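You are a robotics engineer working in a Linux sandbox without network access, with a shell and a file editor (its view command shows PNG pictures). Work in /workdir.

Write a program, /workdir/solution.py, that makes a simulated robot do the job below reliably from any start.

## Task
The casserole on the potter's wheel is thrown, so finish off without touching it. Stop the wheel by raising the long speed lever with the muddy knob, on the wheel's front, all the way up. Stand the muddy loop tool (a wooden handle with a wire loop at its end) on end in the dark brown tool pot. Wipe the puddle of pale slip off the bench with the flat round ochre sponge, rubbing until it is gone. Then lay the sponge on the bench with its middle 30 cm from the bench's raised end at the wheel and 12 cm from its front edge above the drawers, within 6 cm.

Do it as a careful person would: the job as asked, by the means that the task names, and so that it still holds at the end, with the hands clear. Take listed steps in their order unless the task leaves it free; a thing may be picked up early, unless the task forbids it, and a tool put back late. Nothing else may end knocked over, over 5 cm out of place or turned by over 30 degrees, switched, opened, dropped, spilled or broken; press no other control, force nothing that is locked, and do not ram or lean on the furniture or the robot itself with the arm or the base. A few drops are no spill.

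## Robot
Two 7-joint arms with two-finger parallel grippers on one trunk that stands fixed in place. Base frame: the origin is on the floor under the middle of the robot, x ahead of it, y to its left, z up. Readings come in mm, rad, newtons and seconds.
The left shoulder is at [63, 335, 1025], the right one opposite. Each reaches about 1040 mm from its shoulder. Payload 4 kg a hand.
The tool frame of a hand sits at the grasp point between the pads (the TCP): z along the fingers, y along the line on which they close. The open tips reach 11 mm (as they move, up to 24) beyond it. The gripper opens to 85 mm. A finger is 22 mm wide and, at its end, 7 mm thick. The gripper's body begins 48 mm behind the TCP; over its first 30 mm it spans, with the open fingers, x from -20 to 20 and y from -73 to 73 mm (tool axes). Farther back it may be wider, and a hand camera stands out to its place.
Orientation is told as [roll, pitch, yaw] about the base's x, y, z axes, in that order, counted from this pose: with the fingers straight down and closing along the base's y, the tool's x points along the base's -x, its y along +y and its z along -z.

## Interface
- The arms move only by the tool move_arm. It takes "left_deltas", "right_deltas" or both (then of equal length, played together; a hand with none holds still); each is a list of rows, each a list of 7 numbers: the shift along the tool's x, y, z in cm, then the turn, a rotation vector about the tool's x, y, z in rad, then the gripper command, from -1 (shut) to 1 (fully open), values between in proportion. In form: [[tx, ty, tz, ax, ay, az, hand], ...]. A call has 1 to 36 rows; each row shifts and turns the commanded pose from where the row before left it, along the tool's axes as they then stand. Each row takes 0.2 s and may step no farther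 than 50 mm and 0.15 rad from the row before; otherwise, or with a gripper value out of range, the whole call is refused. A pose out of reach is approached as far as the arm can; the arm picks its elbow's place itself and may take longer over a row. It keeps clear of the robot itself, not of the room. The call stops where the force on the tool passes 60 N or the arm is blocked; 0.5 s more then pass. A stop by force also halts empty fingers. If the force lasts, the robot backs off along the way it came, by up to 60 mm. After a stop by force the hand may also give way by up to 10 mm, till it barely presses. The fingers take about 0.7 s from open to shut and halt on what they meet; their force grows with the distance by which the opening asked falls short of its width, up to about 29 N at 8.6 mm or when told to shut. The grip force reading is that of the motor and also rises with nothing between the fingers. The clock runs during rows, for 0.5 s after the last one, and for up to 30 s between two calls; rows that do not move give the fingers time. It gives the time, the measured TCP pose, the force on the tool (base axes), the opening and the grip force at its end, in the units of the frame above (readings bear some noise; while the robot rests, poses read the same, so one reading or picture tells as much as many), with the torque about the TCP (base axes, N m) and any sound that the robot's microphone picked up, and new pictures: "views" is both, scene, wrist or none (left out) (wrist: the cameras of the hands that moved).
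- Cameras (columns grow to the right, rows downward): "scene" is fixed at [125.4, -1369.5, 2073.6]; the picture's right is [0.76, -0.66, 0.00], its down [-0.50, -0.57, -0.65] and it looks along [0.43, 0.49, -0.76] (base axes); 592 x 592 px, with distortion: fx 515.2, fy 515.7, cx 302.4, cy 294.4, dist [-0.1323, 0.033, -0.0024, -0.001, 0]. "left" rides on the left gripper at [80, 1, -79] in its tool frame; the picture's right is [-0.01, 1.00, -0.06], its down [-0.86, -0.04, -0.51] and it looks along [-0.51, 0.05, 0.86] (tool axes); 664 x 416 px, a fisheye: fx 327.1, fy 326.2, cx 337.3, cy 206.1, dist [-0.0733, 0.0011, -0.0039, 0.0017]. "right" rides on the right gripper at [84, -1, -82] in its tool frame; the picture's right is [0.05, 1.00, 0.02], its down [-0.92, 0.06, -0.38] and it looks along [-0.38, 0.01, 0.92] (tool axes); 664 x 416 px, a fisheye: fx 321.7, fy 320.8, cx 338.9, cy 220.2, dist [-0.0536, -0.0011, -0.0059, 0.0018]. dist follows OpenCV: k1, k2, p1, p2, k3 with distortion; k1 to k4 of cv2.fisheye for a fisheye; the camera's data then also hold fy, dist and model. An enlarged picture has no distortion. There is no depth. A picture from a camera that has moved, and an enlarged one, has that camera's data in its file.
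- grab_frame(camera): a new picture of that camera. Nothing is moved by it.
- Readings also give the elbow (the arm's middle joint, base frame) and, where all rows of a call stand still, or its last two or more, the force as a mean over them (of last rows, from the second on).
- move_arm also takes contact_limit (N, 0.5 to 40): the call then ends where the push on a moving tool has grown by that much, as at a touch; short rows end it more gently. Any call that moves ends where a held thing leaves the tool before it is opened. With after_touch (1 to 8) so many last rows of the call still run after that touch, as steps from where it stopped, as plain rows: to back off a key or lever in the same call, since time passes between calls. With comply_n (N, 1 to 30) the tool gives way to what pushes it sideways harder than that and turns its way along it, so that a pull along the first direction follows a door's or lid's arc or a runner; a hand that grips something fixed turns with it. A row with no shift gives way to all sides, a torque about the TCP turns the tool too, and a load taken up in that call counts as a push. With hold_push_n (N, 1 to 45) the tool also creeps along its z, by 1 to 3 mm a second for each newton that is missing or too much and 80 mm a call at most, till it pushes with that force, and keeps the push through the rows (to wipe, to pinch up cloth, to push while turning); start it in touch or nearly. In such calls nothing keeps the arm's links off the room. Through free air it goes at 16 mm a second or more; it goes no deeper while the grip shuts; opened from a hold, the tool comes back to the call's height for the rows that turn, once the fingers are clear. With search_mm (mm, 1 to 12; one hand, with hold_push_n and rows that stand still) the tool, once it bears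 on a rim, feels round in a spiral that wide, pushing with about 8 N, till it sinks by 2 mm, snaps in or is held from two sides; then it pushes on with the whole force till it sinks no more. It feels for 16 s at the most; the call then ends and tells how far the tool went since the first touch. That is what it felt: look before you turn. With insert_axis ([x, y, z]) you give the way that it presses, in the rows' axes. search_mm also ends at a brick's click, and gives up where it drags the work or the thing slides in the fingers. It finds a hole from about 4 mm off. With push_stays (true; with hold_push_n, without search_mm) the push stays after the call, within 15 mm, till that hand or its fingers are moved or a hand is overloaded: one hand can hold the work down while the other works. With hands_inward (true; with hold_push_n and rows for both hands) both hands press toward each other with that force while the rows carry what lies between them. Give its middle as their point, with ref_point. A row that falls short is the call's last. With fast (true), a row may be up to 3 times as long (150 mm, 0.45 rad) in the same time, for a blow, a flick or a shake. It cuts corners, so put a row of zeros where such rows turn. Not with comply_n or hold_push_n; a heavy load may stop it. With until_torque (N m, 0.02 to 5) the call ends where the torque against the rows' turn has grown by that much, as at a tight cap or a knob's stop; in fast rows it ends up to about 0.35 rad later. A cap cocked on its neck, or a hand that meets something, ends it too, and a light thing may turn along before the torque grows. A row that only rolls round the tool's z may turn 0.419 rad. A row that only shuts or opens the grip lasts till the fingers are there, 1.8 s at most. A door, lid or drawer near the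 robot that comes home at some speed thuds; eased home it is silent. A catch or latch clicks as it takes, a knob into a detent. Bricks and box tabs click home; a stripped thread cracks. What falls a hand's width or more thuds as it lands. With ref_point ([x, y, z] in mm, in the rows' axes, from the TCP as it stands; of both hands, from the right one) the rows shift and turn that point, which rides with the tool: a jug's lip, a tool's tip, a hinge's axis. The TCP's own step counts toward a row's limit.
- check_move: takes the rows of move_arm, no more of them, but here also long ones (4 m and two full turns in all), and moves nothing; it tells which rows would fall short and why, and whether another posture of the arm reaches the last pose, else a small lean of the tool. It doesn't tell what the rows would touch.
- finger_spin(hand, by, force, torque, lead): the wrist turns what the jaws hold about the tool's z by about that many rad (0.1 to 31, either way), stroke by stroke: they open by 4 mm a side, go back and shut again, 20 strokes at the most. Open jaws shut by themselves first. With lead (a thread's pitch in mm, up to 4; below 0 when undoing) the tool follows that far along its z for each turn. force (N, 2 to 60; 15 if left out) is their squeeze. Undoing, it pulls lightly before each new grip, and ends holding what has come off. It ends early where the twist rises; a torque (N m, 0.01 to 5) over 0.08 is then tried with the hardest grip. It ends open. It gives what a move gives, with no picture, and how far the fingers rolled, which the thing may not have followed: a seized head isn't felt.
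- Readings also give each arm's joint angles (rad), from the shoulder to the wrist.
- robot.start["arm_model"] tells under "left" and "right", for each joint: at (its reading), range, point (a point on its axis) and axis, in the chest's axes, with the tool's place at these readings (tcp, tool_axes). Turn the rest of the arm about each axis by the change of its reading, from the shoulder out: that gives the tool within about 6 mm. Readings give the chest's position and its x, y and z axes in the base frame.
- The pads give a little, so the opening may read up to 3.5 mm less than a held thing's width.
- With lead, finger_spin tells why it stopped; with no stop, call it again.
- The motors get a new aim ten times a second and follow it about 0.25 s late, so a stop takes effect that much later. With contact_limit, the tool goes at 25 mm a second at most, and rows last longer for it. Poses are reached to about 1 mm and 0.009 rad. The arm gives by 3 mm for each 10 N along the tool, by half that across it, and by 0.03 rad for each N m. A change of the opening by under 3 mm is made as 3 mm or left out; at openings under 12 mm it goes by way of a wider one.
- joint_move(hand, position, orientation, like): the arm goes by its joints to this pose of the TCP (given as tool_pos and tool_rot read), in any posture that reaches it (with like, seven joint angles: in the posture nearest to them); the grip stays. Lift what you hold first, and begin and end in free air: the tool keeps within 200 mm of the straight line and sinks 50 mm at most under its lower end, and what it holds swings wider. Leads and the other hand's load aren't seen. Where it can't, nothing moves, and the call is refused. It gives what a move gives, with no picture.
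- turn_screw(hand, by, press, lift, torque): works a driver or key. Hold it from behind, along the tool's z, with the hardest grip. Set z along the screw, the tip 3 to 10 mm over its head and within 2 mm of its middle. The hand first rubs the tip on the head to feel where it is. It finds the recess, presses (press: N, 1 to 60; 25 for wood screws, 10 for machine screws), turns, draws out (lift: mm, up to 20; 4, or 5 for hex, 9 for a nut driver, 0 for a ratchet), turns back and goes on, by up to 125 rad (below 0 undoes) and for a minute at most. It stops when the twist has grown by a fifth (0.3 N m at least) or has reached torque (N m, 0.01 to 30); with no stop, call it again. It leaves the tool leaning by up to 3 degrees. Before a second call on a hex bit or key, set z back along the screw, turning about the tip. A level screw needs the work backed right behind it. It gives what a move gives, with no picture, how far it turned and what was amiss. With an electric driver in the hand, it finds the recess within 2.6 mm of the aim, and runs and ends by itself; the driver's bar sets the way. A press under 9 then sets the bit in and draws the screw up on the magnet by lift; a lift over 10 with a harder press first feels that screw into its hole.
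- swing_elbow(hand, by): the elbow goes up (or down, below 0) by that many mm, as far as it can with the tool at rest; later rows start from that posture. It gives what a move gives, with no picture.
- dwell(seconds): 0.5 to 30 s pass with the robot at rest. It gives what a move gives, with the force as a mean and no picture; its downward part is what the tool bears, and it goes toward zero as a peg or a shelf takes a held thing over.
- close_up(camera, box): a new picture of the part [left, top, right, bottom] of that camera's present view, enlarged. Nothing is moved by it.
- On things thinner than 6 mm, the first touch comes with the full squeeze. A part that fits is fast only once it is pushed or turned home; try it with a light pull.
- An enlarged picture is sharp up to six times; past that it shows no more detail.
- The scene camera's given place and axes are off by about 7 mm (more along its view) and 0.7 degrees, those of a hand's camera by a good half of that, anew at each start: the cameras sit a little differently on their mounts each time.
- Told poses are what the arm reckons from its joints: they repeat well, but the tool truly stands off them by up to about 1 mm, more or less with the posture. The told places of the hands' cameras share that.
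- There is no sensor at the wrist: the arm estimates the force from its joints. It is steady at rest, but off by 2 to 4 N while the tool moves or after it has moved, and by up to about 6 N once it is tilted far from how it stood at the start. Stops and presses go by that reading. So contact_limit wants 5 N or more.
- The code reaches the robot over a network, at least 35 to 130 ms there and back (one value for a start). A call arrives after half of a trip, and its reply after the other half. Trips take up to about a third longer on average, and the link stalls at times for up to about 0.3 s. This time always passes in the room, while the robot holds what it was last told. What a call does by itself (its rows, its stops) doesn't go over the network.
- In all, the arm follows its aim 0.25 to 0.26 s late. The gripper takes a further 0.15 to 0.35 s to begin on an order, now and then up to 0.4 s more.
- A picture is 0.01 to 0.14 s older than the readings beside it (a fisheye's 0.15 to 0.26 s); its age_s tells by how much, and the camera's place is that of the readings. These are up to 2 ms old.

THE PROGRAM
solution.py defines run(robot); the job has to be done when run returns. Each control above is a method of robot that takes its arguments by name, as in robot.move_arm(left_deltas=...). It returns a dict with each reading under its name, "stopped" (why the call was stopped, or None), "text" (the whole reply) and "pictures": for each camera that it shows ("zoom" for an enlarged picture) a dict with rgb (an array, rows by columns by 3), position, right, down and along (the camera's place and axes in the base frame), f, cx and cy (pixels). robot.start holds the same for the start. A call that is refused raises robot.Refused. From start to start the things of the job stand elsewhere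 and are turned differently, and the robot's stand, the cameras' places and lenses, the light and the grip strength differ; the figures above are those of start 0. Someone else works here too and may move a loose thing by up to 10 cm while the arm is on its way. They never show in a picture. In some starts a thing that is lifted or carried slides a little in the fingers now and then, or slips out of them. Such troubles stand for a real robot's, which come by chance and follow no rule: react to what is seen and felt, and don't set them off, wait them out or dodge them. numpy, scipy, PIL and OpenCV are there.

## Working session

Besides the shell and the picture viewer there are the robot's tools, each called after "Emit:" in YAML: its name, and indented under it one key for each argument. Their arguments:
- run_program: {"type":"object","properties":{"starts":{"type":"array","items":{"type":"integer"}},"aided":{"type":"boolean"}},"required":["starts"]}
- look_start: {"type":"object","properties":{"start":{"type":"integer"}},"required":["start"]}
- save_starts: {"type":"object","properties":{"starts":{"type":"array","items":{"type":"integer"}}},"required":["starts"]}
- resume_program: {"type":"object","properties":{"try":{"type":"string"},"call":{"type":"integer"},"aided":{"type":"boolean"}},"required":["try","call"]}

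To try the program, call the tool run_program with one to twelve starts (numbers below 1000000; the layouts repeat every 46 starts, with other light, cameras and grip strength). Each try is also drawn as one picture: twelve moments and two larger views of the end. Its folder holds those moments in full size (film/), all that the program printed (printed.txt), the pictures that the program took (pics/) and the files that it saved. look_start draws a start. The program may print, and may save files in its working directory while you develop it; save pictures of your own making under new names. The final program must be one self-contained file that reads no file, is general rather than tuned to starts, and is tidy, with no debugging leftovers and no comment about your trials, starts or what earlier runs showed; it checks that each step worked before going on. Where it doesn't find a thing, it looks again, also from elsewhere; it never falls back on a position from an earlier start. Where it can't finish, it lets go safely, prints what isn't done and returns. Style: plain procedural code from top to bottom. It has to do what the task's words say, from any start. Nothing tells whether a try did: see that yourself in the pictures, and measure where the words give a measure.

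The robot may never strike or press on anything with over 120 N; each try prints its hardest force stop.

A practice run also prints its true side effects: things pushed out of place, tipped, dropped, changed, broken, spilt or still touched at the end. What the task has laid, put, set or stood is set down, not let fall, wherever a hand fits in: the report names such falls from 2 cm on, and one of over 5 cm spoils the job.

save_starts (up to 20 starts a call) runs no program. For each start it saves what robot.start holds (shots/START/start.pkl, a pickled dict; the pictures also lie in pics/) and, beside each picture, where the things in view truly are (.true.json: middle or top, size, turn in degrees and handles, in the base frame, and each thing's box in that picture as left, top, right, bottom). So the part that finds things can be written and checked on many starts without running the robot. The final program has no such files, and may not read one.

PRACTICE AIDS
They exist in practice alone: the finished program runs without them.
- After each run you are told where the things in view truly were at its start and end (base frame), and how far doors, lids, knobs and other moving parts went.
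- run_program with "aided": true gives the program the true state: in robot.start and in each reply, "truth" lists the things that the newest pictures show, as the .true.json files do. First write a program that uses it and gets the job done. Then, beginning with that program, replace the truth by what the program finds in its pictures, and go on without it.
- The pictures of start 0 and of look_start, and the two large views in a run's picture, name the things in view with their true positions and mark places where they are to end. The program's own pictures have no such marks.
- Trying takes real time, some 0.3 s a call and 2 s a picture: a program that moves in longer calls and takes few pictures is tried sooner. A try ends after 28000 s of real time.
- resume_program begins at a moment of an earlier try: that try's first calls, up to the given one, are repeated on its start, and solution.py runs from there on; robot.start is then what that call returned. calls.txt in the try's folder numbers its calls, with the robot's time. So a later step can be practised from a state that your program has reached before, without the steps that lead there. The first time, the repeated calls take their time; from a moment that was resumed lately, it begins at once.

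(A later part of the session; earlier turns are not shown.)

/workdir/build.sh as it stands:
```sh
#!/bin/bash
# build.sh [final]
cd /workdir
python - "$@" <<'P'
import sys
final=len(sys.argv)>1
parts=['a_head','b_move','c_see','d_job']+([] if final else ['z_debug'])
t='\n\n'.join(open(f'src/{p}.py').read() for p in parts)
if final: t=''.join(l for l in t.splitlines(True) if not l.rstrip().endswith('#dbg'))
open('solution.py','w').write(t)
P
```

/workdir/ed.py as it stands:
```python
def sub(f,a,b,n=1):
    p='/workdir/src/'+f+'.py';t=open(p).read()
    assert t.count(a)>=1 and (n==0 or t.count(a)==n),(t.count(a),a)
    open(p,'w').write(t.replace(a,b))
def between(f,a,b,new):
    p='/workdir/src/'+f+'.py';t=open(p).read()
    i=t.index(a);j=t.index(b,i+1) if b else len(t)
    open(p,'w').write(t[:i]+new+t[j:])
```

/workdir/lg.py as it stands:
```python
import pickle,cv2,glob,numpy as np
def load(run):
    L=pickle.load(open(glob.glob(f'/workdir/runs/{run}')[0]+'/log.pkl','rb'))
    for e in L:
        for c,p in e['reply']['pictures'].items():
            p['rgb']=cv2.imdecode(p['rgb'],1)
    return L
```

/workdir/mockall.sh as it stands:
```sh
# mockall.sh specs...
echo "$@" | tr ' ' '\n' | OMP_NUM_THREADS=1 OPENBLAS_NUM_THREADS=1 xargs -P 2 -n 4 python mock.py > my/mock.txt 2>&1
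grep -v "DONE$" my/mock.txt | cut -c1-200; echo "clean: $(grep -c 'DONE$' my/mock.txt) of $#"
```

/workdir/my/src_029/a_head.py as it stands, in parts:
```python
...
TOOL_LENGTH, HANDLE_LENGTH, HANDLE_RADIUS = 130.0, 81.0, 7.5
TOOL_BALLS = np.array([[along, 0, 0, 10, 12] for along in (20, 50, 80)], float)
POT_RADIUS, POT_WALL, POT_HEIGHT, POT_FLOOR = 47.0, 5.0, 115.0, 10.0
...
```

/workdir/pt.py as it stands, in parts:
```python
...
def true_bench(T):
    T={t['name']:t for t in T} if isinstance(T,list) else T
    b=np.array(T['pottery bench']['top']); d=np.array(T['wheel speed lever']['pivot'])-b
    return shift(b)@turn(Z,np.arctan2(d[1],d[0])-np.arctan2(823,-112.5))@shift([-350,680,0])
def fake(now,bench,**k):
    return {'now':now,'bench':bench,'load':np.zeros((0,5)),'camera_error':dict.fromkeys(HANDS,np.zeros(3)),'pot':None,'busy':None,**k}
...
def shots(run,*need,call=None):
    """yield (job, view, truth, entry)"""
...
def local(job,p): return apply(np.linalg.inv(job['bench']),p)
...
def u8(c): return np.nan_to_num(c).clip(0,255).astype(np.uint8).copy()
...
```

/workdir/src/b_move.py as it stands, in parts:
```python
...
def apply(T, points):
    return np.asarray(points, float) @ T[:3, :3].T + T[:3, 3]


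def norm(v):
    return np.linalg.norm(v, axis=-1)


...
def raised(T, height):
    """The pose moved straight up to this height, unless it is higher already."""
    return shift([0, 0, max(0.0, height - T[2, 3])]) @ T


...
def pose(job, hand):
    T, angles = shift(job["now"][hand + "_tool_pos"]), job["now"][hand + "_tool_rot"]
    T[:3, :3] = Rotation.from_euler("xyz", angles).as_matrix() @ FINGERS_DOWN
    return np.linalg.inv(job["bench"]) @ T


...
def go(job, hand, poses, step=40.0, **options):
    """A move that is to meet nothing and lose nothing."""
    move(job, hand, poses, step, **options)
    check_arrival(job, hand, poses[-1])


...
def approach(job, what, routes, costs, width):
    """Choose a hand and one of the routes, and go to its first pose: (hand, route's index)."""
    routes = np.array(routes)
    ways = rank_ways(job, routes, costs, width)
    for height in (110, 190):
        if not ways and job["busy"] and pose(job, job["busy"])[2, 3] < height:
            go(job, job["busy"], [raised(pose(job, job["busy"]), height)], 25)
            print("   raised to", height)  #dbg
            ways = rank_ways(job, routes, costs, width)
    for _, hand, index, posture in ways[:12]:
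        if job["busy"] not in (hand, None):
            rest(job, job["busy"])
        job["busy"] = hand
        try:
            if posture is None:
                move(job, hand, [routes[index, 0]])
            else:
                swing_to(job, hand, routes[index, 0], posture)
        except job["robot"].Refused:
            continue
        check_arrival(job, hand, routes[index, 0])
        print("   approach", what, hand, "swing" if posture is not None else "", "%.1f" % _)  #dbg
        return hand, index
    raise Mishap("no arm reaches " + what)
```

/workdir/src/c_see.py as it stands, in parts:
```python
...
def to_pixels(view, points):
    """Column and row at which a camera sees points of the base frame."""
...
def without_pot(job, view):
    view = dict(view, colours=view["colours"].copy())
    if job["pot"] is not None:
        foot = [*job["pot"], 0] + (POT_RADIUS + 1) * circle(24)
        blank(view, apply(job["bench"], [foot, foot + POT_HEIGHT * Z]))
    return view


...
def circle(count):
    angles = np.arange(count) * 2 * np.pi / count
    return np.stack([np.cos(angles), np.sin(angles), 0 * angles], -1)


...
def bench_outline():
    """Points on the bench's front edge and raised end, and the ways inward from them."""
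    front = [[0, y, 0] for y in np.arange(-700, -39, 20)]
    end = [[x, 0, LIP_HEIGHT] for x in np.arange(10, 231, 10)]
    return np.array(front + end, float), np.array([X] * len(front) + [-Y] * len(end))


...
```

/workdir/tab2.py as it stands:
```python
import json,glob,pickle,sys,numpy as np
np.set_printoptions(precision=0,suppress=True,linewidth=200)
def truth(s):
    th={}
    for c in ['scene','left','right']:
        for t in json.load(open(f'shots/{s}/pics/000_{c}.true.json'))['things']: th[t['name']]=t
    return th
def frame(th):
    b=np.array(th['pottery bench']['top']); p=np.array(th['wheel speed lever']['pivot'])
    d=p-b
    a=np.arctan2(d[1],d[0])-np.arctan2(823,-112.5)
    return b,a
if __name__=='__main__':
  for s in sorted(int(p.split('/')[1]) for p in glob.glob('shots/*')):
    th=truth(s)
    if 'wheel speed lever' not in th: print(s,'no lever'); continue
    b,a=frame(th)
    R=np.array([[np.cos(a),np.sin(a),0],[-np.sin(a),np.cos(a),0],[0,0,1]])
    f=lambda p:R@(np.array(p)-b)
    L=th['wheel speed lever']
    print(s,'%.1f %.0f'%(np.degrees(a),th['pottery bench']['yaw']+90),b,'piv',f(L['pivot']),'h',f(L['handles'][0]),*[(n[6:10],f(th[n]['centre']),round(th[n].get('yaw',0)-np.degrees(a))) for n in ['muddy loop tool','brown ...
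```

Emit:
run_program:
  starts: [45,80,81,83,84,87,89,229,275,178,177,174]
  aided: true

```text
start 45: the program ran to its end; ended at 368 s after 185 calls; force stops 0; side effects: none; picture: runs/035_start45/film.png
truly, at the start (base frame, mm): wheel speed lever middle [618.0, 55.0, 535.0], turned to 20.0 degrees (shut 0.0, open 30.0); muddy loop tool middle [430.0, -443.0, 715.0], turned 153.0 degrees; brown tool pot middle [558.0, -491.0, 765.0], turned -96.0 degrees; muddy round sponge middle [662.0, -218.0, 719.0]; pottery bench top [626.0, -815.0, 708.0], turned -96.0 degrees; middle-sized clay ball middle [685.0, -449.0, 739.0]
truly, at the end (base frame, mm): wheel speed lever middle [617.0, 49.0, 549.0], turned to 0.0 degrees (shut 0.0, open 30.0); muddy loop tool middle [578.0, -484.0, 779.0], turned -166.0 degrees; brown tool pot middle [558.0, -491.0, 765.0], turned -96.0 degrees; muddy round sponge middle [434.0, -412.0, 719.0]; pottery bench top [626.0, -815.0, 708.0], turned -96.0 degrees
truly, parts that move: wheel speed lever turns from 0 (shut) to 30 (open) degrees: 20 at the start, -0 to 20 on the way, 0 at the end; wheel head turns from 0 (shut) to 360 (open) degrees: 35521.7 at the start, 35521.7 to 43600.9 on the way, 43600.9 at the end; wheel power switch turns from 0 (shut) to 24 (open) degrees: 24 at the start, 24 to 24 on the way, 24 at the end; wheel reverse switch turns from 0 (shut) to 24 (open) degrees: -0 at the start, -0 to -0 on the way, -0 at the end; calliper leg turns from 0 (shut) to 70 (open) degrees: 0 at the start, 0 to 0 on the way, 0 at the end; top bench drawer slides from 0 (shut) to 360 (open) mm: 0 at the start, 0 to 0 on the way, 0 at the end; middle bench drawer slides from 0 (shut) to 360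 (open) mm: 0 at the start, 0 to 0 on the way, 0 at the end; banding wheel top turns from 0 (shut) to 360 (open) degrees: -0 at the start, -0 to -0 on the way, -0 at the end
The attempt failed: the loop tool has moved
The attempt failed: stopped in row 7 (right hand): the held thing left the tool; the commanded pose is now the measured one
The attempt failed: the loop tool has moved
Done.

start 80: the program ran to its end; ended at 251 s after 121 calls; force stops 0; side effects: none; picture: runs/035_start80/film.png
truly, at the start (base frame, mm): wheel speed lever middle [547.0, 229.0, 541.0], turned to 20.0 degrees (shut 0.0, open 30.0); muddy loop tool middle [380.0, -235.0, 721.0], turned -34.0 degrees; brown tool pot middle [546.0, -326.0, 772.0], turned 117.0 degrees; muddy round sponge middle [635.0, -33.0, 726.0]; pottery bench top [694.0, -629.0, 714.0], turned -86.0 degrees; wet clay dab middle [597.0, 35.0, 727.0]
truly, at the end (base frame, mm): wheel speed lever middle [548.0, 223.0, 555.0], turned to 0.0 degrees (shut 0.0, open 30.0); muddy loop tool middle [547.0, -344.0, 784.0], turned 92.0 degrees; brown tool pot middle [546.0, -326.0, 772.0], turned 117.0 degrees; muddy round sponge middle [442.0, -261.0, 725.0]; pottery bench top [694.0, -629.0, 714.0], turned -86.0 degrees
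truly, parts that move: wheel speed lever turns from 0 (shut) to 30 (open) degrees: 20 at the start, -0 to 20 on the way, 0 at the end; wheel head turns from 0 (shut) to 360 (open) degrees: 22175.2 at the start, 22175.2 to 29961.2 on the way, 29961.2 at the end; wheel power switch turns from 0 (shut) to 24 (open) degrees: 24 at the start, 24 to 24 on the way, 24 at the end; wheel reverse switch turns from 0 (shut) to 24 (open) degrees: -0 at the start, -0 to -0 on the way, -0 at the end; calliper leg turns from 0 (shut) to 70 (open) degrees: 0 at the start, 0 to 0 on the way, 0 at the end; top bench drawer slides from 0 (shut) to 360 (open) mm: 0 at the start, 0 to 0 on the way, 0 at the end; middle bench drawer slides from 0 (shut) to 360 (open) mm: 0 at the start, 0 to 0 on the way, 0 at the end; banding wheel top turns from 0 (shut) to 360 (open) degrees: -0 at the start, -0 to -0 on the way, -0 at the end
Done.

start 81: the program ran to its end; ended at 270 s after 135 calls; force stops 0; side effects: none; picture: runs/035_start81/film.png
truly, at the start (base frame, mm): wheel speed lever middle [857.0, 212.0, 547.0], turned to 20.0 degrees (shut 0.0, open 30.0); muddy loop tool middle [671.0, -246.0, 727.0], turned 99.0 degrees; brown tool pot middle [822.0, -383.0, 777.0], turned 102.0 degrees; muddy round sponge middle [920.0, -56.0, 731.0]; pottery bench top [923.0, -655.0, 719.0], turned -92.0 degrees
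truly, at the end (base frame, mm): wheel speed lever middle [857.0, 207.0, 561.0], turned to 0.0 degrees (shut 0.0, open 30.0); muddy loop tool middle [835.0, -396.0, 789.0], turned 134.0 degrees; brown tool pot middle [822.0, -383.0, 777.0], turned 102.0 degrees; muddy round sponge middle [697.0, -263.0, 731.0]; pottery bench top [923.0, -655.0, 719.0], turned -92.0 degrees
truly, parts that move: wheel speed lever turns from 0 (shut) to 30 (open) degrees: 20 at the start, -0 to 20 on the way, 0 at the end; wheel head turns from 0 (shut) to 360 (open) degrees: 23810.2 at the start, 23810.2 to 32077.8 on the way, 32077.8 at the end; wheel power switch turns from 0 (shut) to 24 (open) degrees: 24 at the start, 24 to 24 on the way, 24 at the end; wheel reverse switch turns from 0 (shut) to 24 (open) degrees: -0 at the start, -0 to -0 on the way, -0 at the end; calliper leg turns from 0 (shut) to 70 (open) degrees: 0 at the start, 0 to 0 on the way, 0 at the end; top bench drawer slides from 0 (shut) to 360 (open) mm: 0 at the start, 0 to 0 on the way, 0 at the end; middle bench drawer slides from 0 (shut) to 360 (open) mm: 0 at the start, 0 to 0 on the way, 0 at the end; banding wheel top turns from 0 (shut) to 360 (open) degrees: -0 at the start, -0 to -0 on the way, -0 at the end
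The attempt failed: the loop tool has moved
Done.

start 83: the program ran to its end; ended at 263 s after 118 calls; force stops 0; side effects: none; picture: runs/035_start83/film.png
truly, at the start (base frame, mm): wheel speed lever middle [687.0, 9.0, 548.0], turned to 20.0 degrees (shut 0.0, open 30.0); muddy loop tool middle [473.0, -480.0, 728.0], turned 37.0 degrees; brown tool pot middle [641.0, -542.0, 778.0], turned -94.0 degrees; muddy round sponge middle [746.0, -260.0, 732.0]; pottery bench top [740.0, -859.0, 721.0], turned -93.0 degrees
truly, at the end (base frame, mm): wheel speed lever middle [687.0, 4.0, 562.0], turned to 0.0 degrees (shut 0.0, open 30.0); muddy loop tool middle [660.0, -544.0, 791.0], turned -179.0 degrees; brown tool pot middle [641.0, -542.0, 778.0], turned -94.0 degrees; muddy round sponge middle [530.0, -467.0, 732.0]; pottery bench top [740.0, -859.0, 721.0], turned -93.0 degrees
truly, parts that move: wheel speed lever turns from 0 (shut) to 30 (open) degrees: 20 at the start, -0 to 20 on the way, 0 at the end; wheel head turns from 0 (shut) to 360 (open) degrees: 43998.3 at the start, 43998.3 to 51980.4 on the way, 51980.4 at the end; wheel power switch turns from 0 (shut) to 24 (open) degrees: 24 at the start, 24 to 24 on the way, 24 at the end; wheel reverse switch turns from 0 (shut) to 24 (open) degrees: -0 at the start, -0 to -0 on the way, -0 at the end; calliper leg turns from 0 (shut) to 70 (open) degrees: 0 at the start, 0 to 0 on the way, 0 at the end; top bench drawer slides from 0 (shut) to 360 (open) mm: 0 at the start, 0 to 0 on the way, 0 at the end; middle bench drawer slides from 0 (shut) to 360 (open) mm: 0 at the start, 0 to 0 on the way, 0 at the end; banding wheel top turns from 0 (shut) to 360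 (open) degrees: -0 at the start, -0 to -0 on the way, -0 at the end
Done.

start 84: the program ran to its end; ended at 249 s after 113 calls; force stops 0; side effects: none; picture: runs/035_start84/film.png
truly, at the start (base frame, mm): wheel speed lever middle [642.0, 61.0, 544.0], turned to 20.0 degrees (shut 0.0, open 30.0); muddy loop tool middle [533.0, -444.0, 724.0], turned -125.0 degrees; brown tool pot middle [675.0, -474.0, 774.0], turned -6.0 degrees; muddy round sponge middle [741.0, -196.0, 728.0]; pottery bench top [828.0, -789.0, 716.0], turned -84.0 degrees; wet clay dab middle [701.0, -130.0, 729.0]
truly, at the end (base frame, mm): wheel speed lever middle [643.0, 56.0, 557.0], turned to 0.0 degrees (shut 0.0, open 30.0); muddy loop tool middle [693.0, -475.0, 786.0], turned -178.0 degrees; brown tool pot middle [675.0, -474.0, 774.0], turned -6.0 degrees; muddy round sponge middle [560.0, -433.0, 728.0]; pottery bench top [828.0, -789.0, 716.0], turned -84.0 degrees
truly, parts that move: wheel speed lever turns from 0 (shut) to 30 (open) degrees: 20 at the start, -0 to 20 on the way, 0 at the end; wheel head turns from 0 (shut) to 360 (open) degrees: 29725.5 at the start, 29725.5 to 37778.8 on the way, 37778.8 at the end; wheel power switch turns from 0 (shut) to 24 (open) degrees: 24 at the start, 24 to 24 on the way, 24 at the end; wheel reverse switch turns from 0 (shut) to 24 (open) degrees: -0 at the start, -0 to -0 on the way, -0 at the end; calliper leg turns from 0 (shut) to 70 (open) degrees: 0 at the start, 0 to 0 on the way, 0 at the end; top bench drawer slides from 0 (shut) to 360 (open) mm: 0 at the start, 0 to 0 on the way, 0 at the end; banding wheel top turns from 0 (shut) to 360 (open) degrees: -0 at the start, -0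 to -0 on the way, -0 at the end
Done.

start 87: the program ran to its end; ended at 300 s after 138 calls; force stops 0; side effects: none; picture: runs/035_start87/film.png
truly, at the start (base frame, mm): wheel speed lever middle [816.0, -322.0, 548.0], turned to 20.0 degrees (shut 0.0, open 30.0); muddy loop tool middle [347.0, -624.0, 728.0], turned -122.0 degrees; brown tool pot middle [422.0, -758.0, 778.0], turned -60.0 degrees; muddy round sponge middle [696.0, -571.0, 732.0]; pottery bench top [323.0, -1039.0, 721.0], turned -131.0 degrees; middle-sized clay ball middle [581.0, -772.0, 752.0]; wet clay dab middle [717.0, -496.0, 734.0]; pointed wooden rib middle [700.0, -658.0, 724.0], turned -131.0 degrees
truly, at the end (base frame, mm): wheel speed lever middle [813.0, -326.0, 562.0], turned to 0.0 degrees (shut 0.0, open 30.0); muddy loop tool middle [412.0, -775.0, 791.0], turned 56.0 degrees; brown tool pot middle [422.0, -758.0, 778.0], turned -60.0 degrees; muddy round sponge middle [400.0, -599.0, 732.0]; pottery bench top [323.0, -1039.0, 721.0], turned -131.0 degrees
truly, parts that move: wheel speed lever turns from 0 (shut) to 30 (open) degrees: 20 at the start, -0 to 20 on the way, 0 at the end; wheel head turns from 0 (shut) to 360 (open) degrees: 29971 at the start, 29971 to 38116.3 on the way, 38116.3 at the end; wheel power switch turns from 0 (shut) to 24 (open) degrees: 24 at the start, 24 to 24 on the way, 24 at the end; wheel reverse switch turns from 0 (shut) to 24 (open) degrees: -0 at the start, -0 to -0 on the way, -0 at the end; top bench drawer slides from 0 (shut) to 360 (open) mm: 0 at the start, 0 to 0 on the way, 0 at the end; calliper leg turns from 0 (shut) to 70 (open) degrees: 0 at the start, 0 to 0 on the way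, 0 at the end; banding wheel top turns from 0 (shut) to 360 (open) degrees: -0 at the start, -0 to -0 on the way, -0 at the end; middle bench drawer slides from 0 (shut) to 360 (open) mm: 0 at the start, 0 to 0 on the way, 0 at the end
The attempt failed: the loop tool has moved
Done.

start 89: the program ran to its end; ended at 248 s after 115 calls; force stops 0; side effects: none; picture: runs/035_start89/film.png
truly, at the start (base frame, mm): wheel speed lever middle [762.0, -402.0, 543.0], turned to 20.0 degrees (shut 0.0, open 30.0); muddy loop tool middle [288.0, -642.0, 723.0], turned 41.0 degrees; brown tool pot middle [337.0, -781.0, 773.0], turned -152.0 degrees; muddy round sponge middle [625.0, -642.0, 727.0]; pottery bench top [221.0, -1083.0, 716.0], turned -135.0 degrees
truly, at the end (base frame, mm): wheel speed lever middle [758.0, -406.0, 557.0], turned to 0.0 degrees (shut 0.0, open 30.0); muddy loop tool middle [355.0, -769.0, 786.0], turned -147.0 degrees; brown tool pot middle [337.0, -781.0, 773.0], turned -152.0 degrees; muddy round sponge middle [324.0, -651.0, 727.0]; pottery bench top [221.0, -1083.0, 716.0], turned -135.0 degrees
truly, parts that move: wheel speed lever turns from 0 (shut) to 30 (open) degrees: 20 at the start, -0 to 20 on the way, 0 at the end; wheel head turns from 0 (shut) to 360 (open) degrees: 32482.5 at the start, 32482.5 to 40629.5 on the way, 40629.5 at the end; wheel power switch turns from 0 (shut) to 24 (open) degrees: 24 at the start, 24 to 24 on the way, 24 at the end; wheel reverse switch turns from 0 (shut) to 24 (open) degrees: -0 at the start, -0 to -0 on the way, -0 at the end; calliper leg turns from 0 (shut) to 70 (open) degrees: 0 at the start, 0 to 0 on the way, 0 at the end; top bench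 drawer slides from 0 (shut) to 360 (open) mm: 0 at the start, 0 to 0 on the way, 0 at the end; banding wheel top turns from 0 (shut) to 360 (open) degrees: -0 at the start, -0 to -0 on the way, -0 at the end; middle bench drawer slides from 0 (shut) to 360 (open) mm: 0 at the start, 0 to 0 on the way, 0 at the end
Done.

start 229: the program ran to its end; ended at 242 s after 113 calls; force stops 0; side effects: none; picture: runs/035_start229/film.png
truly, at the start (base frame, mm): wheel speed lever middle [618.0, 55.0, 535.0], turned to 20.0 degrees (shut 0.0, open 30.0); muddy loop tool middle [430.0, -443.0, 715.0], turned 153.0 degrees; brown tool pot middle [558.0, -491.0, 765.0], turned -96.0 degrees; muddy round sponge middle [662.0, -218.0, 719.0]; pottery bench top [626.0, -815.0, 708.0], turned -96.0 degrees
truly, at the end (base frame, mm): wheel speed lever middle [617.0, 49.0, 549.0], turned to 0.0 degrees (shut 0.0, open 30.0); muddy loop tool middle [557.0, -509.0, 778.0], turned 83.0 degrees; brown tool pot middle [558.0, -491.0, 765.0], turned -96.0 degrees; muddy round sponge middle [434.0, -416.0, 719.0]; pottery bench top [626.0, -815.0, 708.0], turned -96.0 degrees
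truly, parts that move: wheel speed lever turns from 0 (shut) to 30 (open) degrees: 20 at the start, -0 to 20 on the way, 0 at the end; wheel head turns from 0 (shut) to 360 (open) degrees: 25616.2 at the start, 25616.2 to 33756.1 on the way, 33756.1 at the end; wheel power switch turns from 0 (shut) to 24 (open) degrees: 24 at the start, 24 to 24 on the way, 24 at the end; wheel reverse switch turns from 0 (shut) to 24 (open) degrees: -0 at the start, -0 to -0 on the way, -0 at the end; calliper leg turns from 0 (shut) to 70 (open) degrees: 0 at the start, 0 to 0 on the way, 0 at the end; top bench drawer slides from 0 (shut) to 360 (open) mm: 0 at the start, 0 to 0 on the way, 0 at the end; banding wheel top turns from 0 (shut) to 360 (open) degrees: -0 at the start, -0 to -0 on the way, -0 at the end; middle bench drawer slides from 0 (shut) to 360 (open) mm: 0 at the start, 0 to 0 on the way, 0 at the end
Done.

start 275: the program ran to its end; ended at 309 s after 150 calls; force stops 0; side effects: none; picture: runs/035_start275/film.png
truly, at the start (base frame, mm): wheel speed lever middle [618.0, 55.0, 534.0], turned to 20.0 degrees (shut 0.0, open 30.0); muddy loop tool middle [430.0, -443.0, 714.0], turned 153.0 degrees; brown tool pot middle [558.0, -491.0, 764.0], turned -96.0 degrees; muddy round sponge middle [662.0, -218.0, 718.0]; pottery bench top [626.0, -815.0, 707.0], turned -96.0 degrees; middle-sized clay ball middle [685.0, -449.0, 738.0]; pointed wooden rib middle [716.0, -287.0, 710.0], turned -96.0 degrees; wet clay dab middle [636.0, -145.0, 720.0]; plaster block middle [769.0, -346.0, 724.0], turned -96.0 degrees
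truly, at the end (base frame, mm): wheel speed lever middle [617.0, 49.0, 548.0], turned to 0.0 degrees (shut 0.0, open 30.0); muddy loop tool middle [568.0, -509.0, 776.0], turned 113.0 degrees; brown tool pot middle [562.0, -492.0, 764.0], turned -97.0 degrees; muddy round sponge middle [435.0, -409.0, 718.0]; pottery bench top [626.0, -815.0, 707.0], turned -96.0 degrees
truly, parts that move: wheel speed lever turns from 0 (shut) to 30 (open) degrees: 20 at the start, -0 to 20 on the way, 0 at the end; wheel head turns from 0 (shut) to 360 (open) degrees: 31635.3 at the start, 31635.3 to 40086.1 on the way, 40086.1 at the end; wheel power switch turns from 0 (shut) to 24 (open) degrees: 24 at the start, 24 to 24 on the way, 24 at the end; wheel reverse switch turns from 0 (shut) to 24 (open) degrees: -0 at the start, -0 to -0 on the way, -0 at the end; calliper leg turns from 0 (shut) to 70 (open) degrees: 0 at the start, 0 to 0 on the way, 0 at the end; top bench drawer slides from 0 (shut) to 360 (open) mm: 0 at the start, 0 to 0 on the way, 0 at the end; middle bench drawer slides from 0 (shut) to 360 (open) mm: 0 at the start, 0 to 0 on the way, 0 at the end; banding wheel top turns from 0 (shut) to 360 (open) degrees: -0 at the start, -0 to -0 on the way, -0 at the end
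The attempt failed: the loop tool had to be laid down for a better grip
Done.

start 178: the program ran to its end; ended at 238 s after 113 calls; force stops 0; side effects: none; picture: runs/035_start178/film.png
truly, at the start (base frame, mm): wheel speed lever middle [753.0, 122.0, 538.0], turned to 20.0 degrees (shut 0.0, open 30.0); muddy loop tool middle [591.0, -395.0, 718.0], turned -131.0 degrees; brown tool pot middle [732.0, -417.0, 768.0], turned -22.0 degrees; muddy round sponge middle [841.0, -139.0, 722.0]; pottery bench top [902.0, -735.0, 711.0], turned -86.0 degrees
truly, at the end (base frame, mm): wheel speed lever middle [753.0, 116.0, 552.0], turned to 0.0 degrees (shut 0.0, open 30.0); muddy loop tool middle [750.0, -413.0, 781.0], turned -170.0 degrees; brown tool pot middle [732.0, -417.0, 768.0], turned -22.0 degrees; muddy round sponge middle [628.0, -372.0, 722.0]; pottery bench top [902.0, -735.0, 711.0], turned -86.0 degrees
truly, parts that move: wheel speed lever turns from 0 (shut) to 30 (open) degrees: 20 at the start, -0 to 20 on the way, 0 at the end; wheel head turns from 0 (shut) to 360 (open) degrees: 22331.6 at the start, 22331.6 to 30435.6 on the way, 30435.6 at the end; wheel power switch turns from 0 (shut) to 24 (open) degrees: 24 at the start, 24 to 24 on the way, 24 at the end; wheel reverse switch turns from 0 (shut) to 24 (open) degrees: -0 at the start, -0 to -0 on the way, -0 at the end; calliper leg turns from 0 (shut) to 70 (open) degrees: 0 at the start, 0 to 0 on the way, 0 at the end; top bench drawer slides from 0 (shut) to 360 (open) mm: 0 at the start, 0 to 0 on the way, 0 at the end; banding wheel top turns from 0 (shut) to 360 (open) degrees: -0 at the start, -0 to -0 on the way, -0 at the end; middle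 bench drawer slides from 0 (shut) to 360 (open) mm: 0 at the start, 0 to 0 on the way, 0 at the end
Done.

start 177: the program ran to its end; ended at 258 s after 121 calls; force stops 0; side effects: none; picture: runs/035_start177/film.png
truly, at the start (base frame, mm): wheel speed lever middle [756.0, -481.0, 545.0], turned to 20.0 degrees (shut 0.0, open 30.0); muddy loop tool middle [285.0, -659.0, 725.0], turned 152.0 degrees; brown tool pot middle [293.0, -858.0, 775.0], turned -146.0 degrees; muddy round sponge middle [606.0, -713.0, 729.0]; pottery bench top [177.0, -1131.0, 717.0], turned -138.0 degrees
truly, at the end (base frame, mm): wheel speed lever middle [752.0, -485.0, 558.0], turned to 0.0 degrees (shut 0.0, open 30.0); muddy loop tool middle [310.0, -848.0, 787.0], turned -147.0 degrees; brown tool pot middle [293.0, -858.0, 775.0], turned -146.0 degrees; muddy round sponge middle [305.0, -705.0, 729.0]; pottery bench top [177.0, -1131.0, 717.0], turned -138.0 degrees
truly, parts that move: wheel speed lever turns from 0 (shut) to 30 (open) degrees: 20 at the start, -0 to 20 on the way, 0 at the end; wheel head turns from 0 (shut) to 360 (open) degrees: 44810.4 at the start, 44810.4 to 53024.1 on the way, 53024.1 at the end; wheel power switch turns from 0 (shut) to 24 (open) degrees: 24 at the start, 24 to 24 on the way, 24 at the end; wheel reverse switch turns from 0 (shut) to 24 (open) degrees: -0 at the start, -0 to -0 on the way, -0 at the end; calliper leg turns from 0 (shut) to 70 (open) degrees: 0 at the start, 0 to 0 on the way, 0 at the end; top bench drawer slides from 0 (shut) to 360 (open) mm: 0 at the start, 0 to 0 on the way, 0 at the end; middle bench drawer slides from 0 (shut) to 360 (open) mm: 0 at the start, 0 to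 0 on the way, 0 at the end; banding wheel top turns from 0 (shut) to 360 (open) degrees: -0 at the start, -0 to -0 on the way, -0 at the end
The attempt failed: the bench was not found
Done.

start 174: the program ran to its end; ended at 239 s after 117 calls; force stops 0; side effects: none; picture: runs/035_start174/film.png
truly, at the start (base frame, mm): wheel speed lever middle [592.0, 141.0, 544.0], turned to 20.0 degrees (shut 0.0, open 30.0); muddy loop tool middle [376.0, -328.0, 724.0], turned -149.0 degrees; brown tool pot middle [570.0, -387.0, 774.0], turned -138.0 degrees; muddy round sponge middle [661.0, -126.0, 728.0]; pottery bench top [679.0, -725.0, 717.0], turned -90.0 degrees
truly, at the end (base frame, mm): wheel speed lever middle [592.0, 135.0, 558.0], turned to 0.0 degrees (shut 0.0, open 30.0); muddy loop tool middle [566.0, -367.0, 787.0], turned -73.0 degrees; brown tool pot middle [570.0, -387.0, 774.0], turned -138.0 degrees; muddy round sponge middle [452.0, -340.0, 728.0]; pottery bench top [679.0, -725.0, 717.0], turned -90.0 degrees
truly, parts that move: wheel speed lever turns from 0 (shut) to 30 (open) degrees: 20 at the start, -0 to 20 on the way, 0 at the end; wheel head turns from 0 (shut) to 360 (open) degrees: 22524.8 at the start, 22524.8 to 30452.8 on the way, 30452.8 at the end; wheel power switch turns from 0 (shut) to 24 (open) degrees: 24 at the start, 24 to 24 on the way, 24 at the end; wheel reverse switch turns from 0 (shut) to 24 (open) degrees: -0 at the start, -0 to -0 on the way, -0 at the end; calliper leg turns from 0 (shut) to 70 (open) degrees: 0 at the start, 0 to 0 on the way, 0 at the end; top bench drawer slides from 0 (shut) to 360 (open) mm: 0 at the start, 0 to 0 on the way, 0 at the end;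 middle bench drawer slides from 0 (shut) to 360 (open) mm: 0 at the start, 0 to 0 on the way, 0 at the end; banding wheel top turns from 0 (shut) to 360 (open) degrees: -0 at the start, -0 to -0 on the way, -0 at the end
Done.
```

```bash
cd /workdir && cat my/mockall_out.txt; for s in 45 275; do echo == $s; grep "^tool\|stays\|^The\|width\|^pot\|in pot\|lowered" runs/035_start$s/out.txt | cut -c1-130; done; cat > t25.py <<'P'
from pt import *
import sys
for d in sorted(sum((glob.glob('runs/'+a) for a in sys.argv[1:]),[])):
  run=d[5:]
  L=load(run); B=true_bench(L[0]['reply']['truth']); last=None
  for n,e in enumerate(L):
    r=e['reply']; T={t['name']:t for t in r.get('truth',[])}
    if 'brown tool pot' not in T: continue
    job=fake(r,B); p=local(job,T['brown tool pot']['centre'])
    if last is not None and norm(p-last)>1.5:
        print(run,n,e['call'],e['stack'][:6],r.get('time_s'),pose(job,'right')[:3,3] if 'right_tool_pos' in r else '',r.get('right_contact_force'),last,p)
    last=p
P
python t25.py '035*' '031*'; python - <<'P'
import sys; sys.path.insert(0,'/workdir')
from pt import *
ims=[]
for run in ('031_start85','035_start177'):
    for job,view,tr,e in list(shots(run,'locate_bench',call='grab_frame'))[:2]:
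        im=view['rgb'].copy()
        for p in to_pixels(view,apply(job['bench'],bench_outline()[0])): cv2.circle(im,(int(p[0]),int(p[1])),1,(0,0,255),-1)
        ims.append(im)
cv2.imwrite('my/b.png',np.vstack([np.hstack(ims[:2]),np.hstack(ims[2:])])[...,::-1])
P
grep "^bench" runs/035_start177/out.txt
```

```text
46 DONE loop 5.5
1 DONE loop 4.9
5 DONE loop 6.9
55 DONE lever 5.2
58 DONE 1x the loop tool had to be laid down for a better grip; loop 7.8
109 DONE loop 4.2
44 DONE LIMIT pot 4.5
45 DONE 1x the loop tool had to be laid down for a better grip; loop 7.3
42 FAILED 1x some slip is left; 3x no arm reaches the puddle; puddle 11.7 puddle 11.7 puddle 11.7 puddle 11.7
91 DONE loop 7.1
137 DONE loop 7.1
183 DONE loop 7.1
clean: 66 of 78
== 45
pot [ 250.2 -366.3] False ERR [-0.1  1.1]
tool [ 141.1 -339.3    2.7] ERR [-0.7  2.  -0.3] 1.3
tool grip right 6 lean 0 cant -6 skew -30
  stays not [-29 -17   9  26   0   0] ERR [-0.7  2.  -0.3] 1.3
The attempt failed: the loop tool has moved
pot [ 250.2 -366.3] False ERR [-0.1  1.1]
tool [ 141.1 -339.2    2.7] ERR [-0.7  2.  -0.3] 1.1
tool grip right 1 lean -8 cant -6 skew -30
  stays [-8 54 54 22  0  0] ERR [-0.7  2.  -0.3] 1.1
  stays [-6 65 42  7  0  0] ERR [-0.7  2.  -0.3] 1.1
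  stays [-8 51  4  0  0  0] ERR [-0.7  2.  -0.3] 1.1
  width 15.7 [-1.0, -0.1, 1.2]
The attempt failed: stopped in row 7 (right hand): the held thing left the tool; the commanded pose is now the measured one
  ochre in pot 0
pot [ 250.6 -366.7] False ERR [0.2 0.8]
tool [ 138.8 -320.9    1.8] ERR [-0.3 -0.3  0.7] 2.2
tool grip right 27 lean 32 cant 0 skew -30
  stays [-66  13  39  59  62  57] ERR [-0.3 -0.3  0.7] 2.2
  stays [-64  17  46  38  53   0] ERR [-0.3 -0.3  0.7] 2.2
  stays not [-69 -19 -21  -5   0   0] ERR [-0.3 -0.3  0.7] 2.2
The attempt failed: the loop tool has moved
  ochre in pot 0
pot [ 250.6 -366.7] False ERR [0.2 0.8]
tool [ 138.7 -321.4    1.8] ERR [ 0.2 -0.5  0.7] 2.1
tool grip right 27 lean 32 cant 0 skew -30
  stays [-66  28  36  54  63  56] ERR [ 0.2 -0.5  0.7] 2.1
  stays [-68  21  65  39  24   0] ERR [ 0.2 -0.5  0.7] 2.1
  stays not [-72 -29 -21  -9   0   0] ERR [ 0.2 -0.5  0.7] 2.1
  stays [-72 -29 -21  -9   0   0] ERR [ 0.2 -0.5  0.7] 2.1
  width 15.7 [-0.6, 0.1, 2.2]
in pot [ -45. -120.   30.] 21 0.5 HELD [ 1.3  0.  -2.3] tilt 90
  lowered 1.7856984247238188 None [-0.9, 2.2, 4.7]
  ochre in pot 63
pot [ 250.3 -366.3] True ERR [-0.1  1.1]
== 275
pot [ 251.2 -368.7] False ERR [1.8 2.3]
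tool [ 141.8 -341.4    2.8] ERR [ 0.4  2.6 -0.6] -0.4
tool grip right 42 lean 56 cant 0 skew 0
  stays [ 0 58 73 75 78 77] ERR [ 0.4  2.6 -0.6] -0.4
  stays [ 0 66 45 30 38 75] ERR [ 0.4  2.6 -0.6] -0.4
  stays [ 0  1 22 22 26 16] ERR [ 0.4  2.6 -0.6] -0.4
  width 14.8 [-2.7, -0.7, 0.1]
The attempt failed: the loop tool had to be laid down for a better grip
  ochre in pot 0
pot [ 254.2 -369.7] False ERR [0.7 1.9]
tool [ 129.9 -137.9    2.6] ERR [-1.2  1.4 -0.6] -1.2
tool grip right 22 lean 24 cant 0 skew 0
  stays [-62  74  67  62  77  52] ERR [-1.2  1.4 -0.6] -1.2
  stays [-49  73  66  40  50  34] ERR [-1.2  1.4 -0.6] -1.2
  stays [-46  26  19  23  17  30] ERR [-1.2  1.4 -0.6] -1.2
  width 15.2 [-3.0, 0.2, 2.9]
in pot [  0. 180.  30.] 174 0.5 HELD [-0.6  0.9 -1.7] tilt 82
  lowered -0.6515173802398238 None [-0.7, -3.6, -1.3]
  ochre in pot 75
pot [ 253.6 -372.7] True ERR [ 0.1 -1.1]
031_start45 51 move_arm ['play', 'move', 'approach', 'pick_tool', 'stand_tool', 'run'] 120.5 [ 161.5 -347.   155.2] [-1.7, -0.1, 1.5] [ 250.5 -364.3   57. ] [ 228.8 -419.7   57. ]
031_start45 52 move_arm ['play', 'move', 'go', 'creep', 'pick_tool', 'stand_tool'] 124.1 [ 162.3 -346.6   80. ] [0.1, 1.0, 2.6] [ 228.8 -419.7   57. ] [ 227.2 -423.8   57. ]
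035_start275 63 move_arm ['play', 'move', 'approach', 'pick_tool', 'stand_tool', 'run'] 130.0 [ 153.2 -327.4   49.1] [-4.3, 0.0, -0.6] [ 250.5 -364.3   57. ] [ 253.5 -365.    57. ]
bench 0.7368421052631579 ERR [ 0.9  0.2 -2.   0.2]
bench 0.9473684210526315 ERR [-0.5  0.2 -2.   0.6]
bench felt 0.9473684210526315 ERR [0.4 0.2 0.4 0.2]
```

View /workdir/my/b.png

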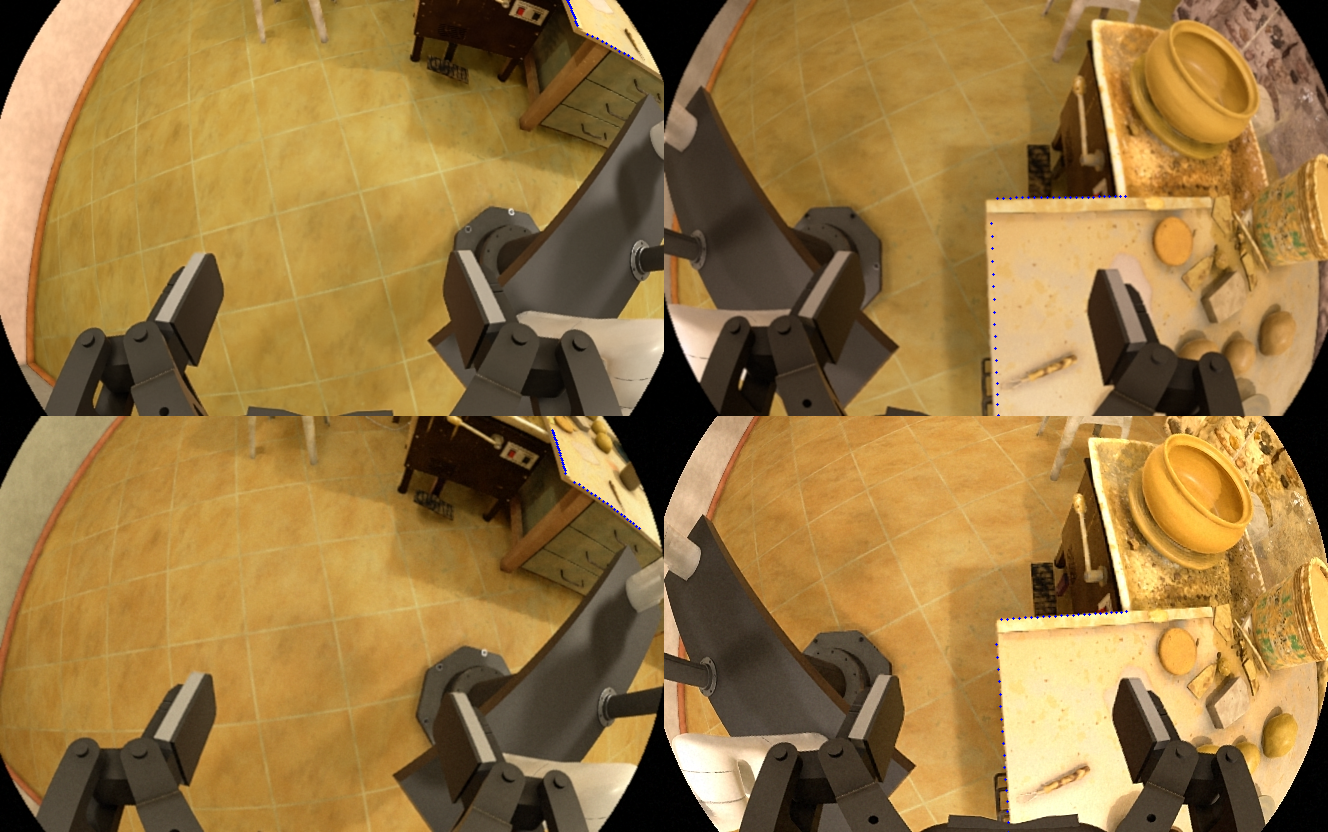

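```bash
cd /workdir && python mock.py -v 42 | grep "^pot\|sponge grip\|^rub\|slip left\|^The\|laid\|puddle" | cut -c1-170; grep "^pot\|sponge grip\|^rub\|slip left\|^The\|laid\|puddle" runs/031_start{42,88}/out.txt | cut -c18-150; python - <<'P'
import sys; sys.path.insert(0,'/workdir')
from pt import *
ims=[]
S=list(shots('035_start45','pick_tool',call='grab_frame'))
for k in (0,1,5,6):
    job,view,tr,e=S[k]
    im=(0.6*u8(without_pot(job,view)['colours'])+0.4*view['rgb']).astype(np.uint8)
    ims.append(im)
cv2.imwrite('my/b.png',np.vstack([np.hstack(ims[:2]),np.hstack(ims[2:])])[...,::-1])
P
```

```text
pot [ 213. -316.] False 
pot [ 213. -316.] True 
   approach the puddle right  0.3
  seek the puddle [ 228. -168.    0.] right [ 228. -168.    0.] 
sponge grip right [40. 12.] 0.13200129743592554 [327. -81.]  
   approach the puddle right  3.7
rub -40.0 0.13774037629577893 12 
  slip left 80 unseen 0 [[207.0, -240.0], [211.0, -240.0], [215.0, -240.0], [219.0, -240.0], [223.0, -240.0]]
   approach the puddle right  11.7
rub -29.999999999999996 0.7295393635369334 6 
  slip left 32 unseen 0 [[207.0, -240.0], [211.0, -240.0]]
   approach the puddle right  11.7
rub -20.0 0.7356665657555946 6 
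  slip left 32 unseen 0 [[207.0, -240.0], [211.0, -240.0]]
   approach the puddle right  11.7
rub -20.0 0.7356665657555946 6 
  slip left 32 unseen 0 [[207.0, -240.0], [211.0, -240.0]]
   approach the puddle right  11.7
rub -20.0 0.7356665657555946 4 
  slip left 32 unseen 0 [[207.0, -240.0], [211.0, -240.0]]
laid [ 107. -289.]  
  slip left 32 unseen 0 [[207.0, -240.0], [211.0, -240.0]]
The attempt failed: some slip is left
sponge grip right [30. 12.] 0.13200129743592554 [ 107. -289.]  
The attempt failed: no arm reaches the puddle
sponge grip right [50. 12.] 0.13200129743592554 [ 107. -289.]  
The attempt failed: no arm reaches the puddle
sponge grip right [30. 12.] 0.13200129743592554 [ 107. -289.]  
The attempt failed: no arm reaches the puddle
42 FAILED 1x some slip is left; 3x no arm reaches the puddle; puddle 11.7 puddle 11.7 puddle 11.7 puddle 11.7
out.txt:pot [ 213.1 -319.7] False ERR [-0.7  1.2]
out.txt:pot [ 210.1 -317. ] True ERR [-3.7  3.9]
out.txt:   approach the puddle right  0.2
out.txt:  seek the puddle [ 227.9 -171.1    0. ] right [ 228.6 -171.3    0. ] [39 67]
out.txt:sponge grip right [20. 12.] 0.0720105424018901 [330.9 -86.3] [81 84] ERR [-0.6  2.3]
out.txt:   approach the puddle right  2.1
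out.txt:rub -40.0 0.061497596478161824 12 SPG [21.  -0.9 12.4] tilt None f 3.9
out.txt:  slip left 0 unseen 0 []
out.txt:laid [ 110.5 -285. ] [83 84] ERR [  9.1 -12.9]
out.txt:  slip left 0 unseen 0 []
out.txt:pot [ 215.7 -318.3] False ERR [0.8 0.3]
out.txt:pot [ 216.1 -318.3] True ERR [1.1 0.3]
out.txt:   approach the puddle right  0.1
out.txt:  seek the puddle [ 233.5 -170.     0. ] right [ 233.1 -169.3    0. ] [65 72]
out.txt:sponge grip right [10. 12.] 0.04303936326318235 [332.6 -84. ] [76 78] ERR [1.7 1.2]
out.txt:   approach the puddle right  1.3
out.txt:rub -20.0 0.05173778114172 10 SPG [21.  -0.2 11.4] tilt None f 3.4
out.txt:  slip left 0 unseen 0 []
out.txt:laid [ 104.6 -299.3] [77 79] ERR [17.  -0.6]
out.txt:  slip left 0 unseen 0 []
```

View /workdir/my/b.png

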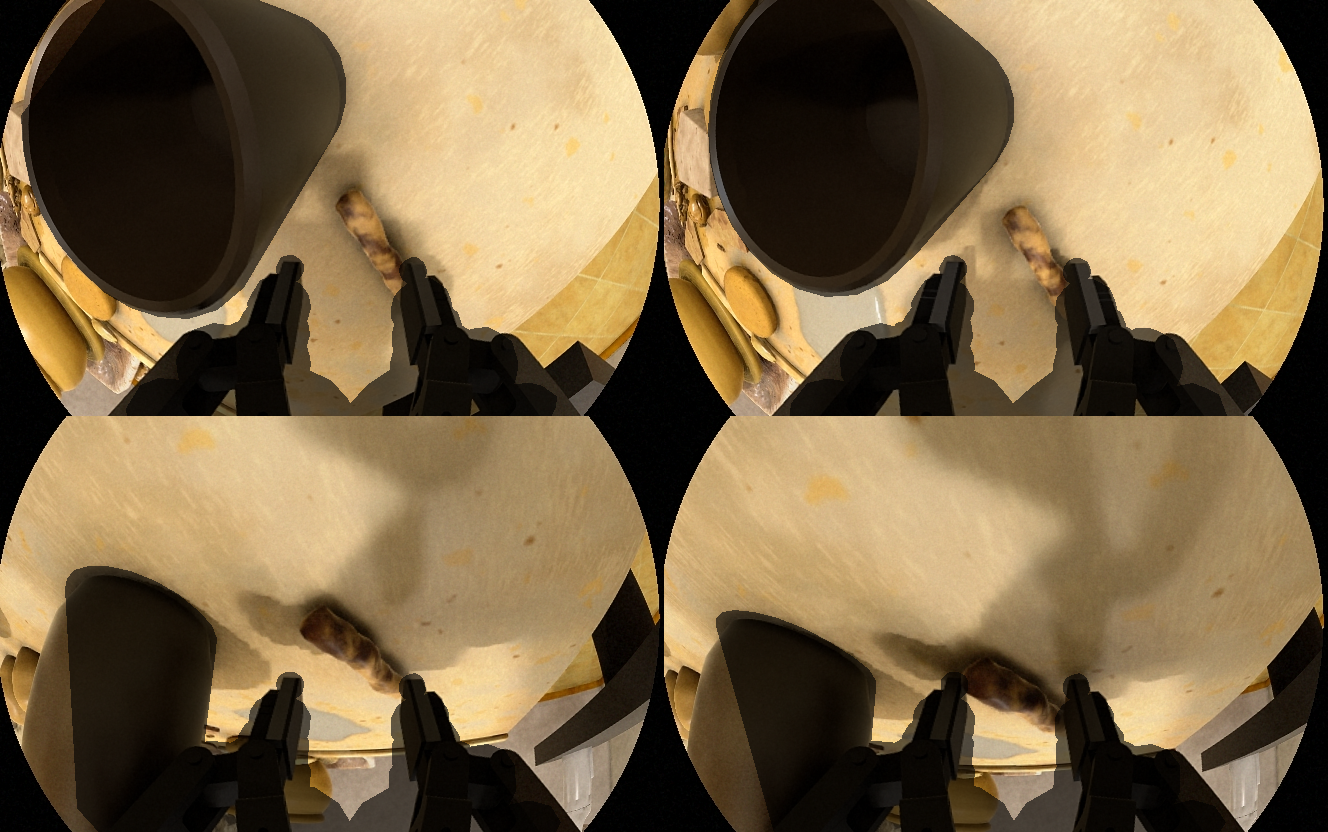

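```bash
cd /workdir && python - <<'P'
from ed import *
sub('a_head','for along in (20, 50, 80)]','for along in (-28, 20, 50, 80)]')
sub('b_move','''    for _, hand, index, posture in ways[:12]:
''','''    if not ways and routes[:, 0, 2, 3].max() < 190:
        from_above = [[raised(route[0], 200), *route] for route in routes]
        hand, index = approach(job, what, from_above, costs, width)
        print("   from above")  #dbg
        go(job, hand, routes[index, :1], 25)
        return hand, index
    for _, hand, index, posture in ways[:12]:
''')
P
python mock.py -v 42 | grep "^pot\|sponge grip\|^The\|laid\|above\|raised\|DONE\|FAILED" | cut -c1-170
python - <<'P' > my/specs.txt
import numpy as np
r=np.random.default_rng(5)
out=[]
for s in [34,35,36,37,38,39,40,41,42,43,44,45,91,132]:
    for k in range(2):
        a=r.uniform(0,6.28);d=r.uniform(20,60)
        out.append('%d::%d:%d,%d'%(s,r.integers(-180,180),d*np.cos(a),d*np.sin(a)))
print(*out)
P
timeout 560 bash mockall.sh 45 91 58 5 $(cat my/specs.txt)
```

```text
pot [ 213. -316.] False 
pot [ 213. -316.] True 
sponge grip right [20. 12.] 0.13200129743592554 [327. -81.]  
laid [ 107. -289.]  
The attempt failed: some slip is left
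sponge grip right [30. 12.] 0.13200129743592554 [ 107. -289.]  
   raised to 110
   raised to 190
   from above
laid [ 107. -289.]  
42 DONE 1x some slip is left; puddle 11.7 puddle 11.7 puddle 11.7 puddle 11.7 puddle 11.7 puddle 11.6
45 DONE 1x the loop tool had to be laid down for a better grip; loop 7.3
91 DONE loop 7.1
58 DONE 1x the loop tool had to be laid down for a better grip; loop 7.8
5 DONE loop 6.9
38::136:43,18 DONE 1x the loop tool had to be laid down for a better grip; loop 7.5
39::142:14,-14 DONE loop 4.2
40::-167:-5,-19 DONE 1x the loop tool had to be laid down for a better grip; loop 7.9
42::107:-49,16 DONE 1x some slip is left; puddle 11.7 puddle 11.7 puddle 11.7 puddle 11.7 puddle 11.7 puddle 11.7
42::-96:-22,47 DONE 1x some slip is left; puddle 11.5 puddle 11.6 puddle 11.6 puddle 11.6 puddle 11.6 puddle 11.6
41::-67:28,38 DONE pot 4.2
91::168:-15,-35 DONE loop 5.2
clean: 21 of 32
```

```bash
cd /workdir && ./build.sh final && wc -l solution.py && grep -c -i "dbg\|truth\|open(\|pickle\|imwrite\|imread" solution.py; awk 'length>100' solution.py | wc -l; python -c "import solution; print('ok')"; cp solution.py my/final_v2.py; python - <<'P'
import numpy as np
r=np.random.default_rng(11)
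l=list(r.permutation(46))+[45,42]
s=[int(46*r.integers(60,4000)+x) for x in l]
for i in range(0,48,12): print(s[i:i+12],[x%46 for x in s[i:i+12]])
P
```

```text
1488 solution.py
0
0
ok
[5386, 17840, 179047, 165181, 57739, 80639, 46457, 29512, 158153, 124804, 16685, 39410] [4, 38, 15, 41, 9, 1, 43, 26, 5, 6, 33, 34]
[104971, 166124, 183275, 42097, 113616, 8764, 34362, 39181, 82878, 65414, 134521, 87730] [45, 18, 11, 7, 42, 24, 0, 35, 32, 2, 17, 8]
[64193, 167016, 116061, 129143, 137937, 64243, 164288, 5840, 58356, 31706, 3475, 183347] [23, 36, 3, 21, 29, 27, 22, 44, 28, 12, 25, 37]
[19038, 86086, 151325, 127985, 158029, 12680, 92838, 8963, 37460, 156046, 16053, 109338] [40, 20, 31, 13, 19, 30, 10, 39, 16, 14, 45, 42]
```

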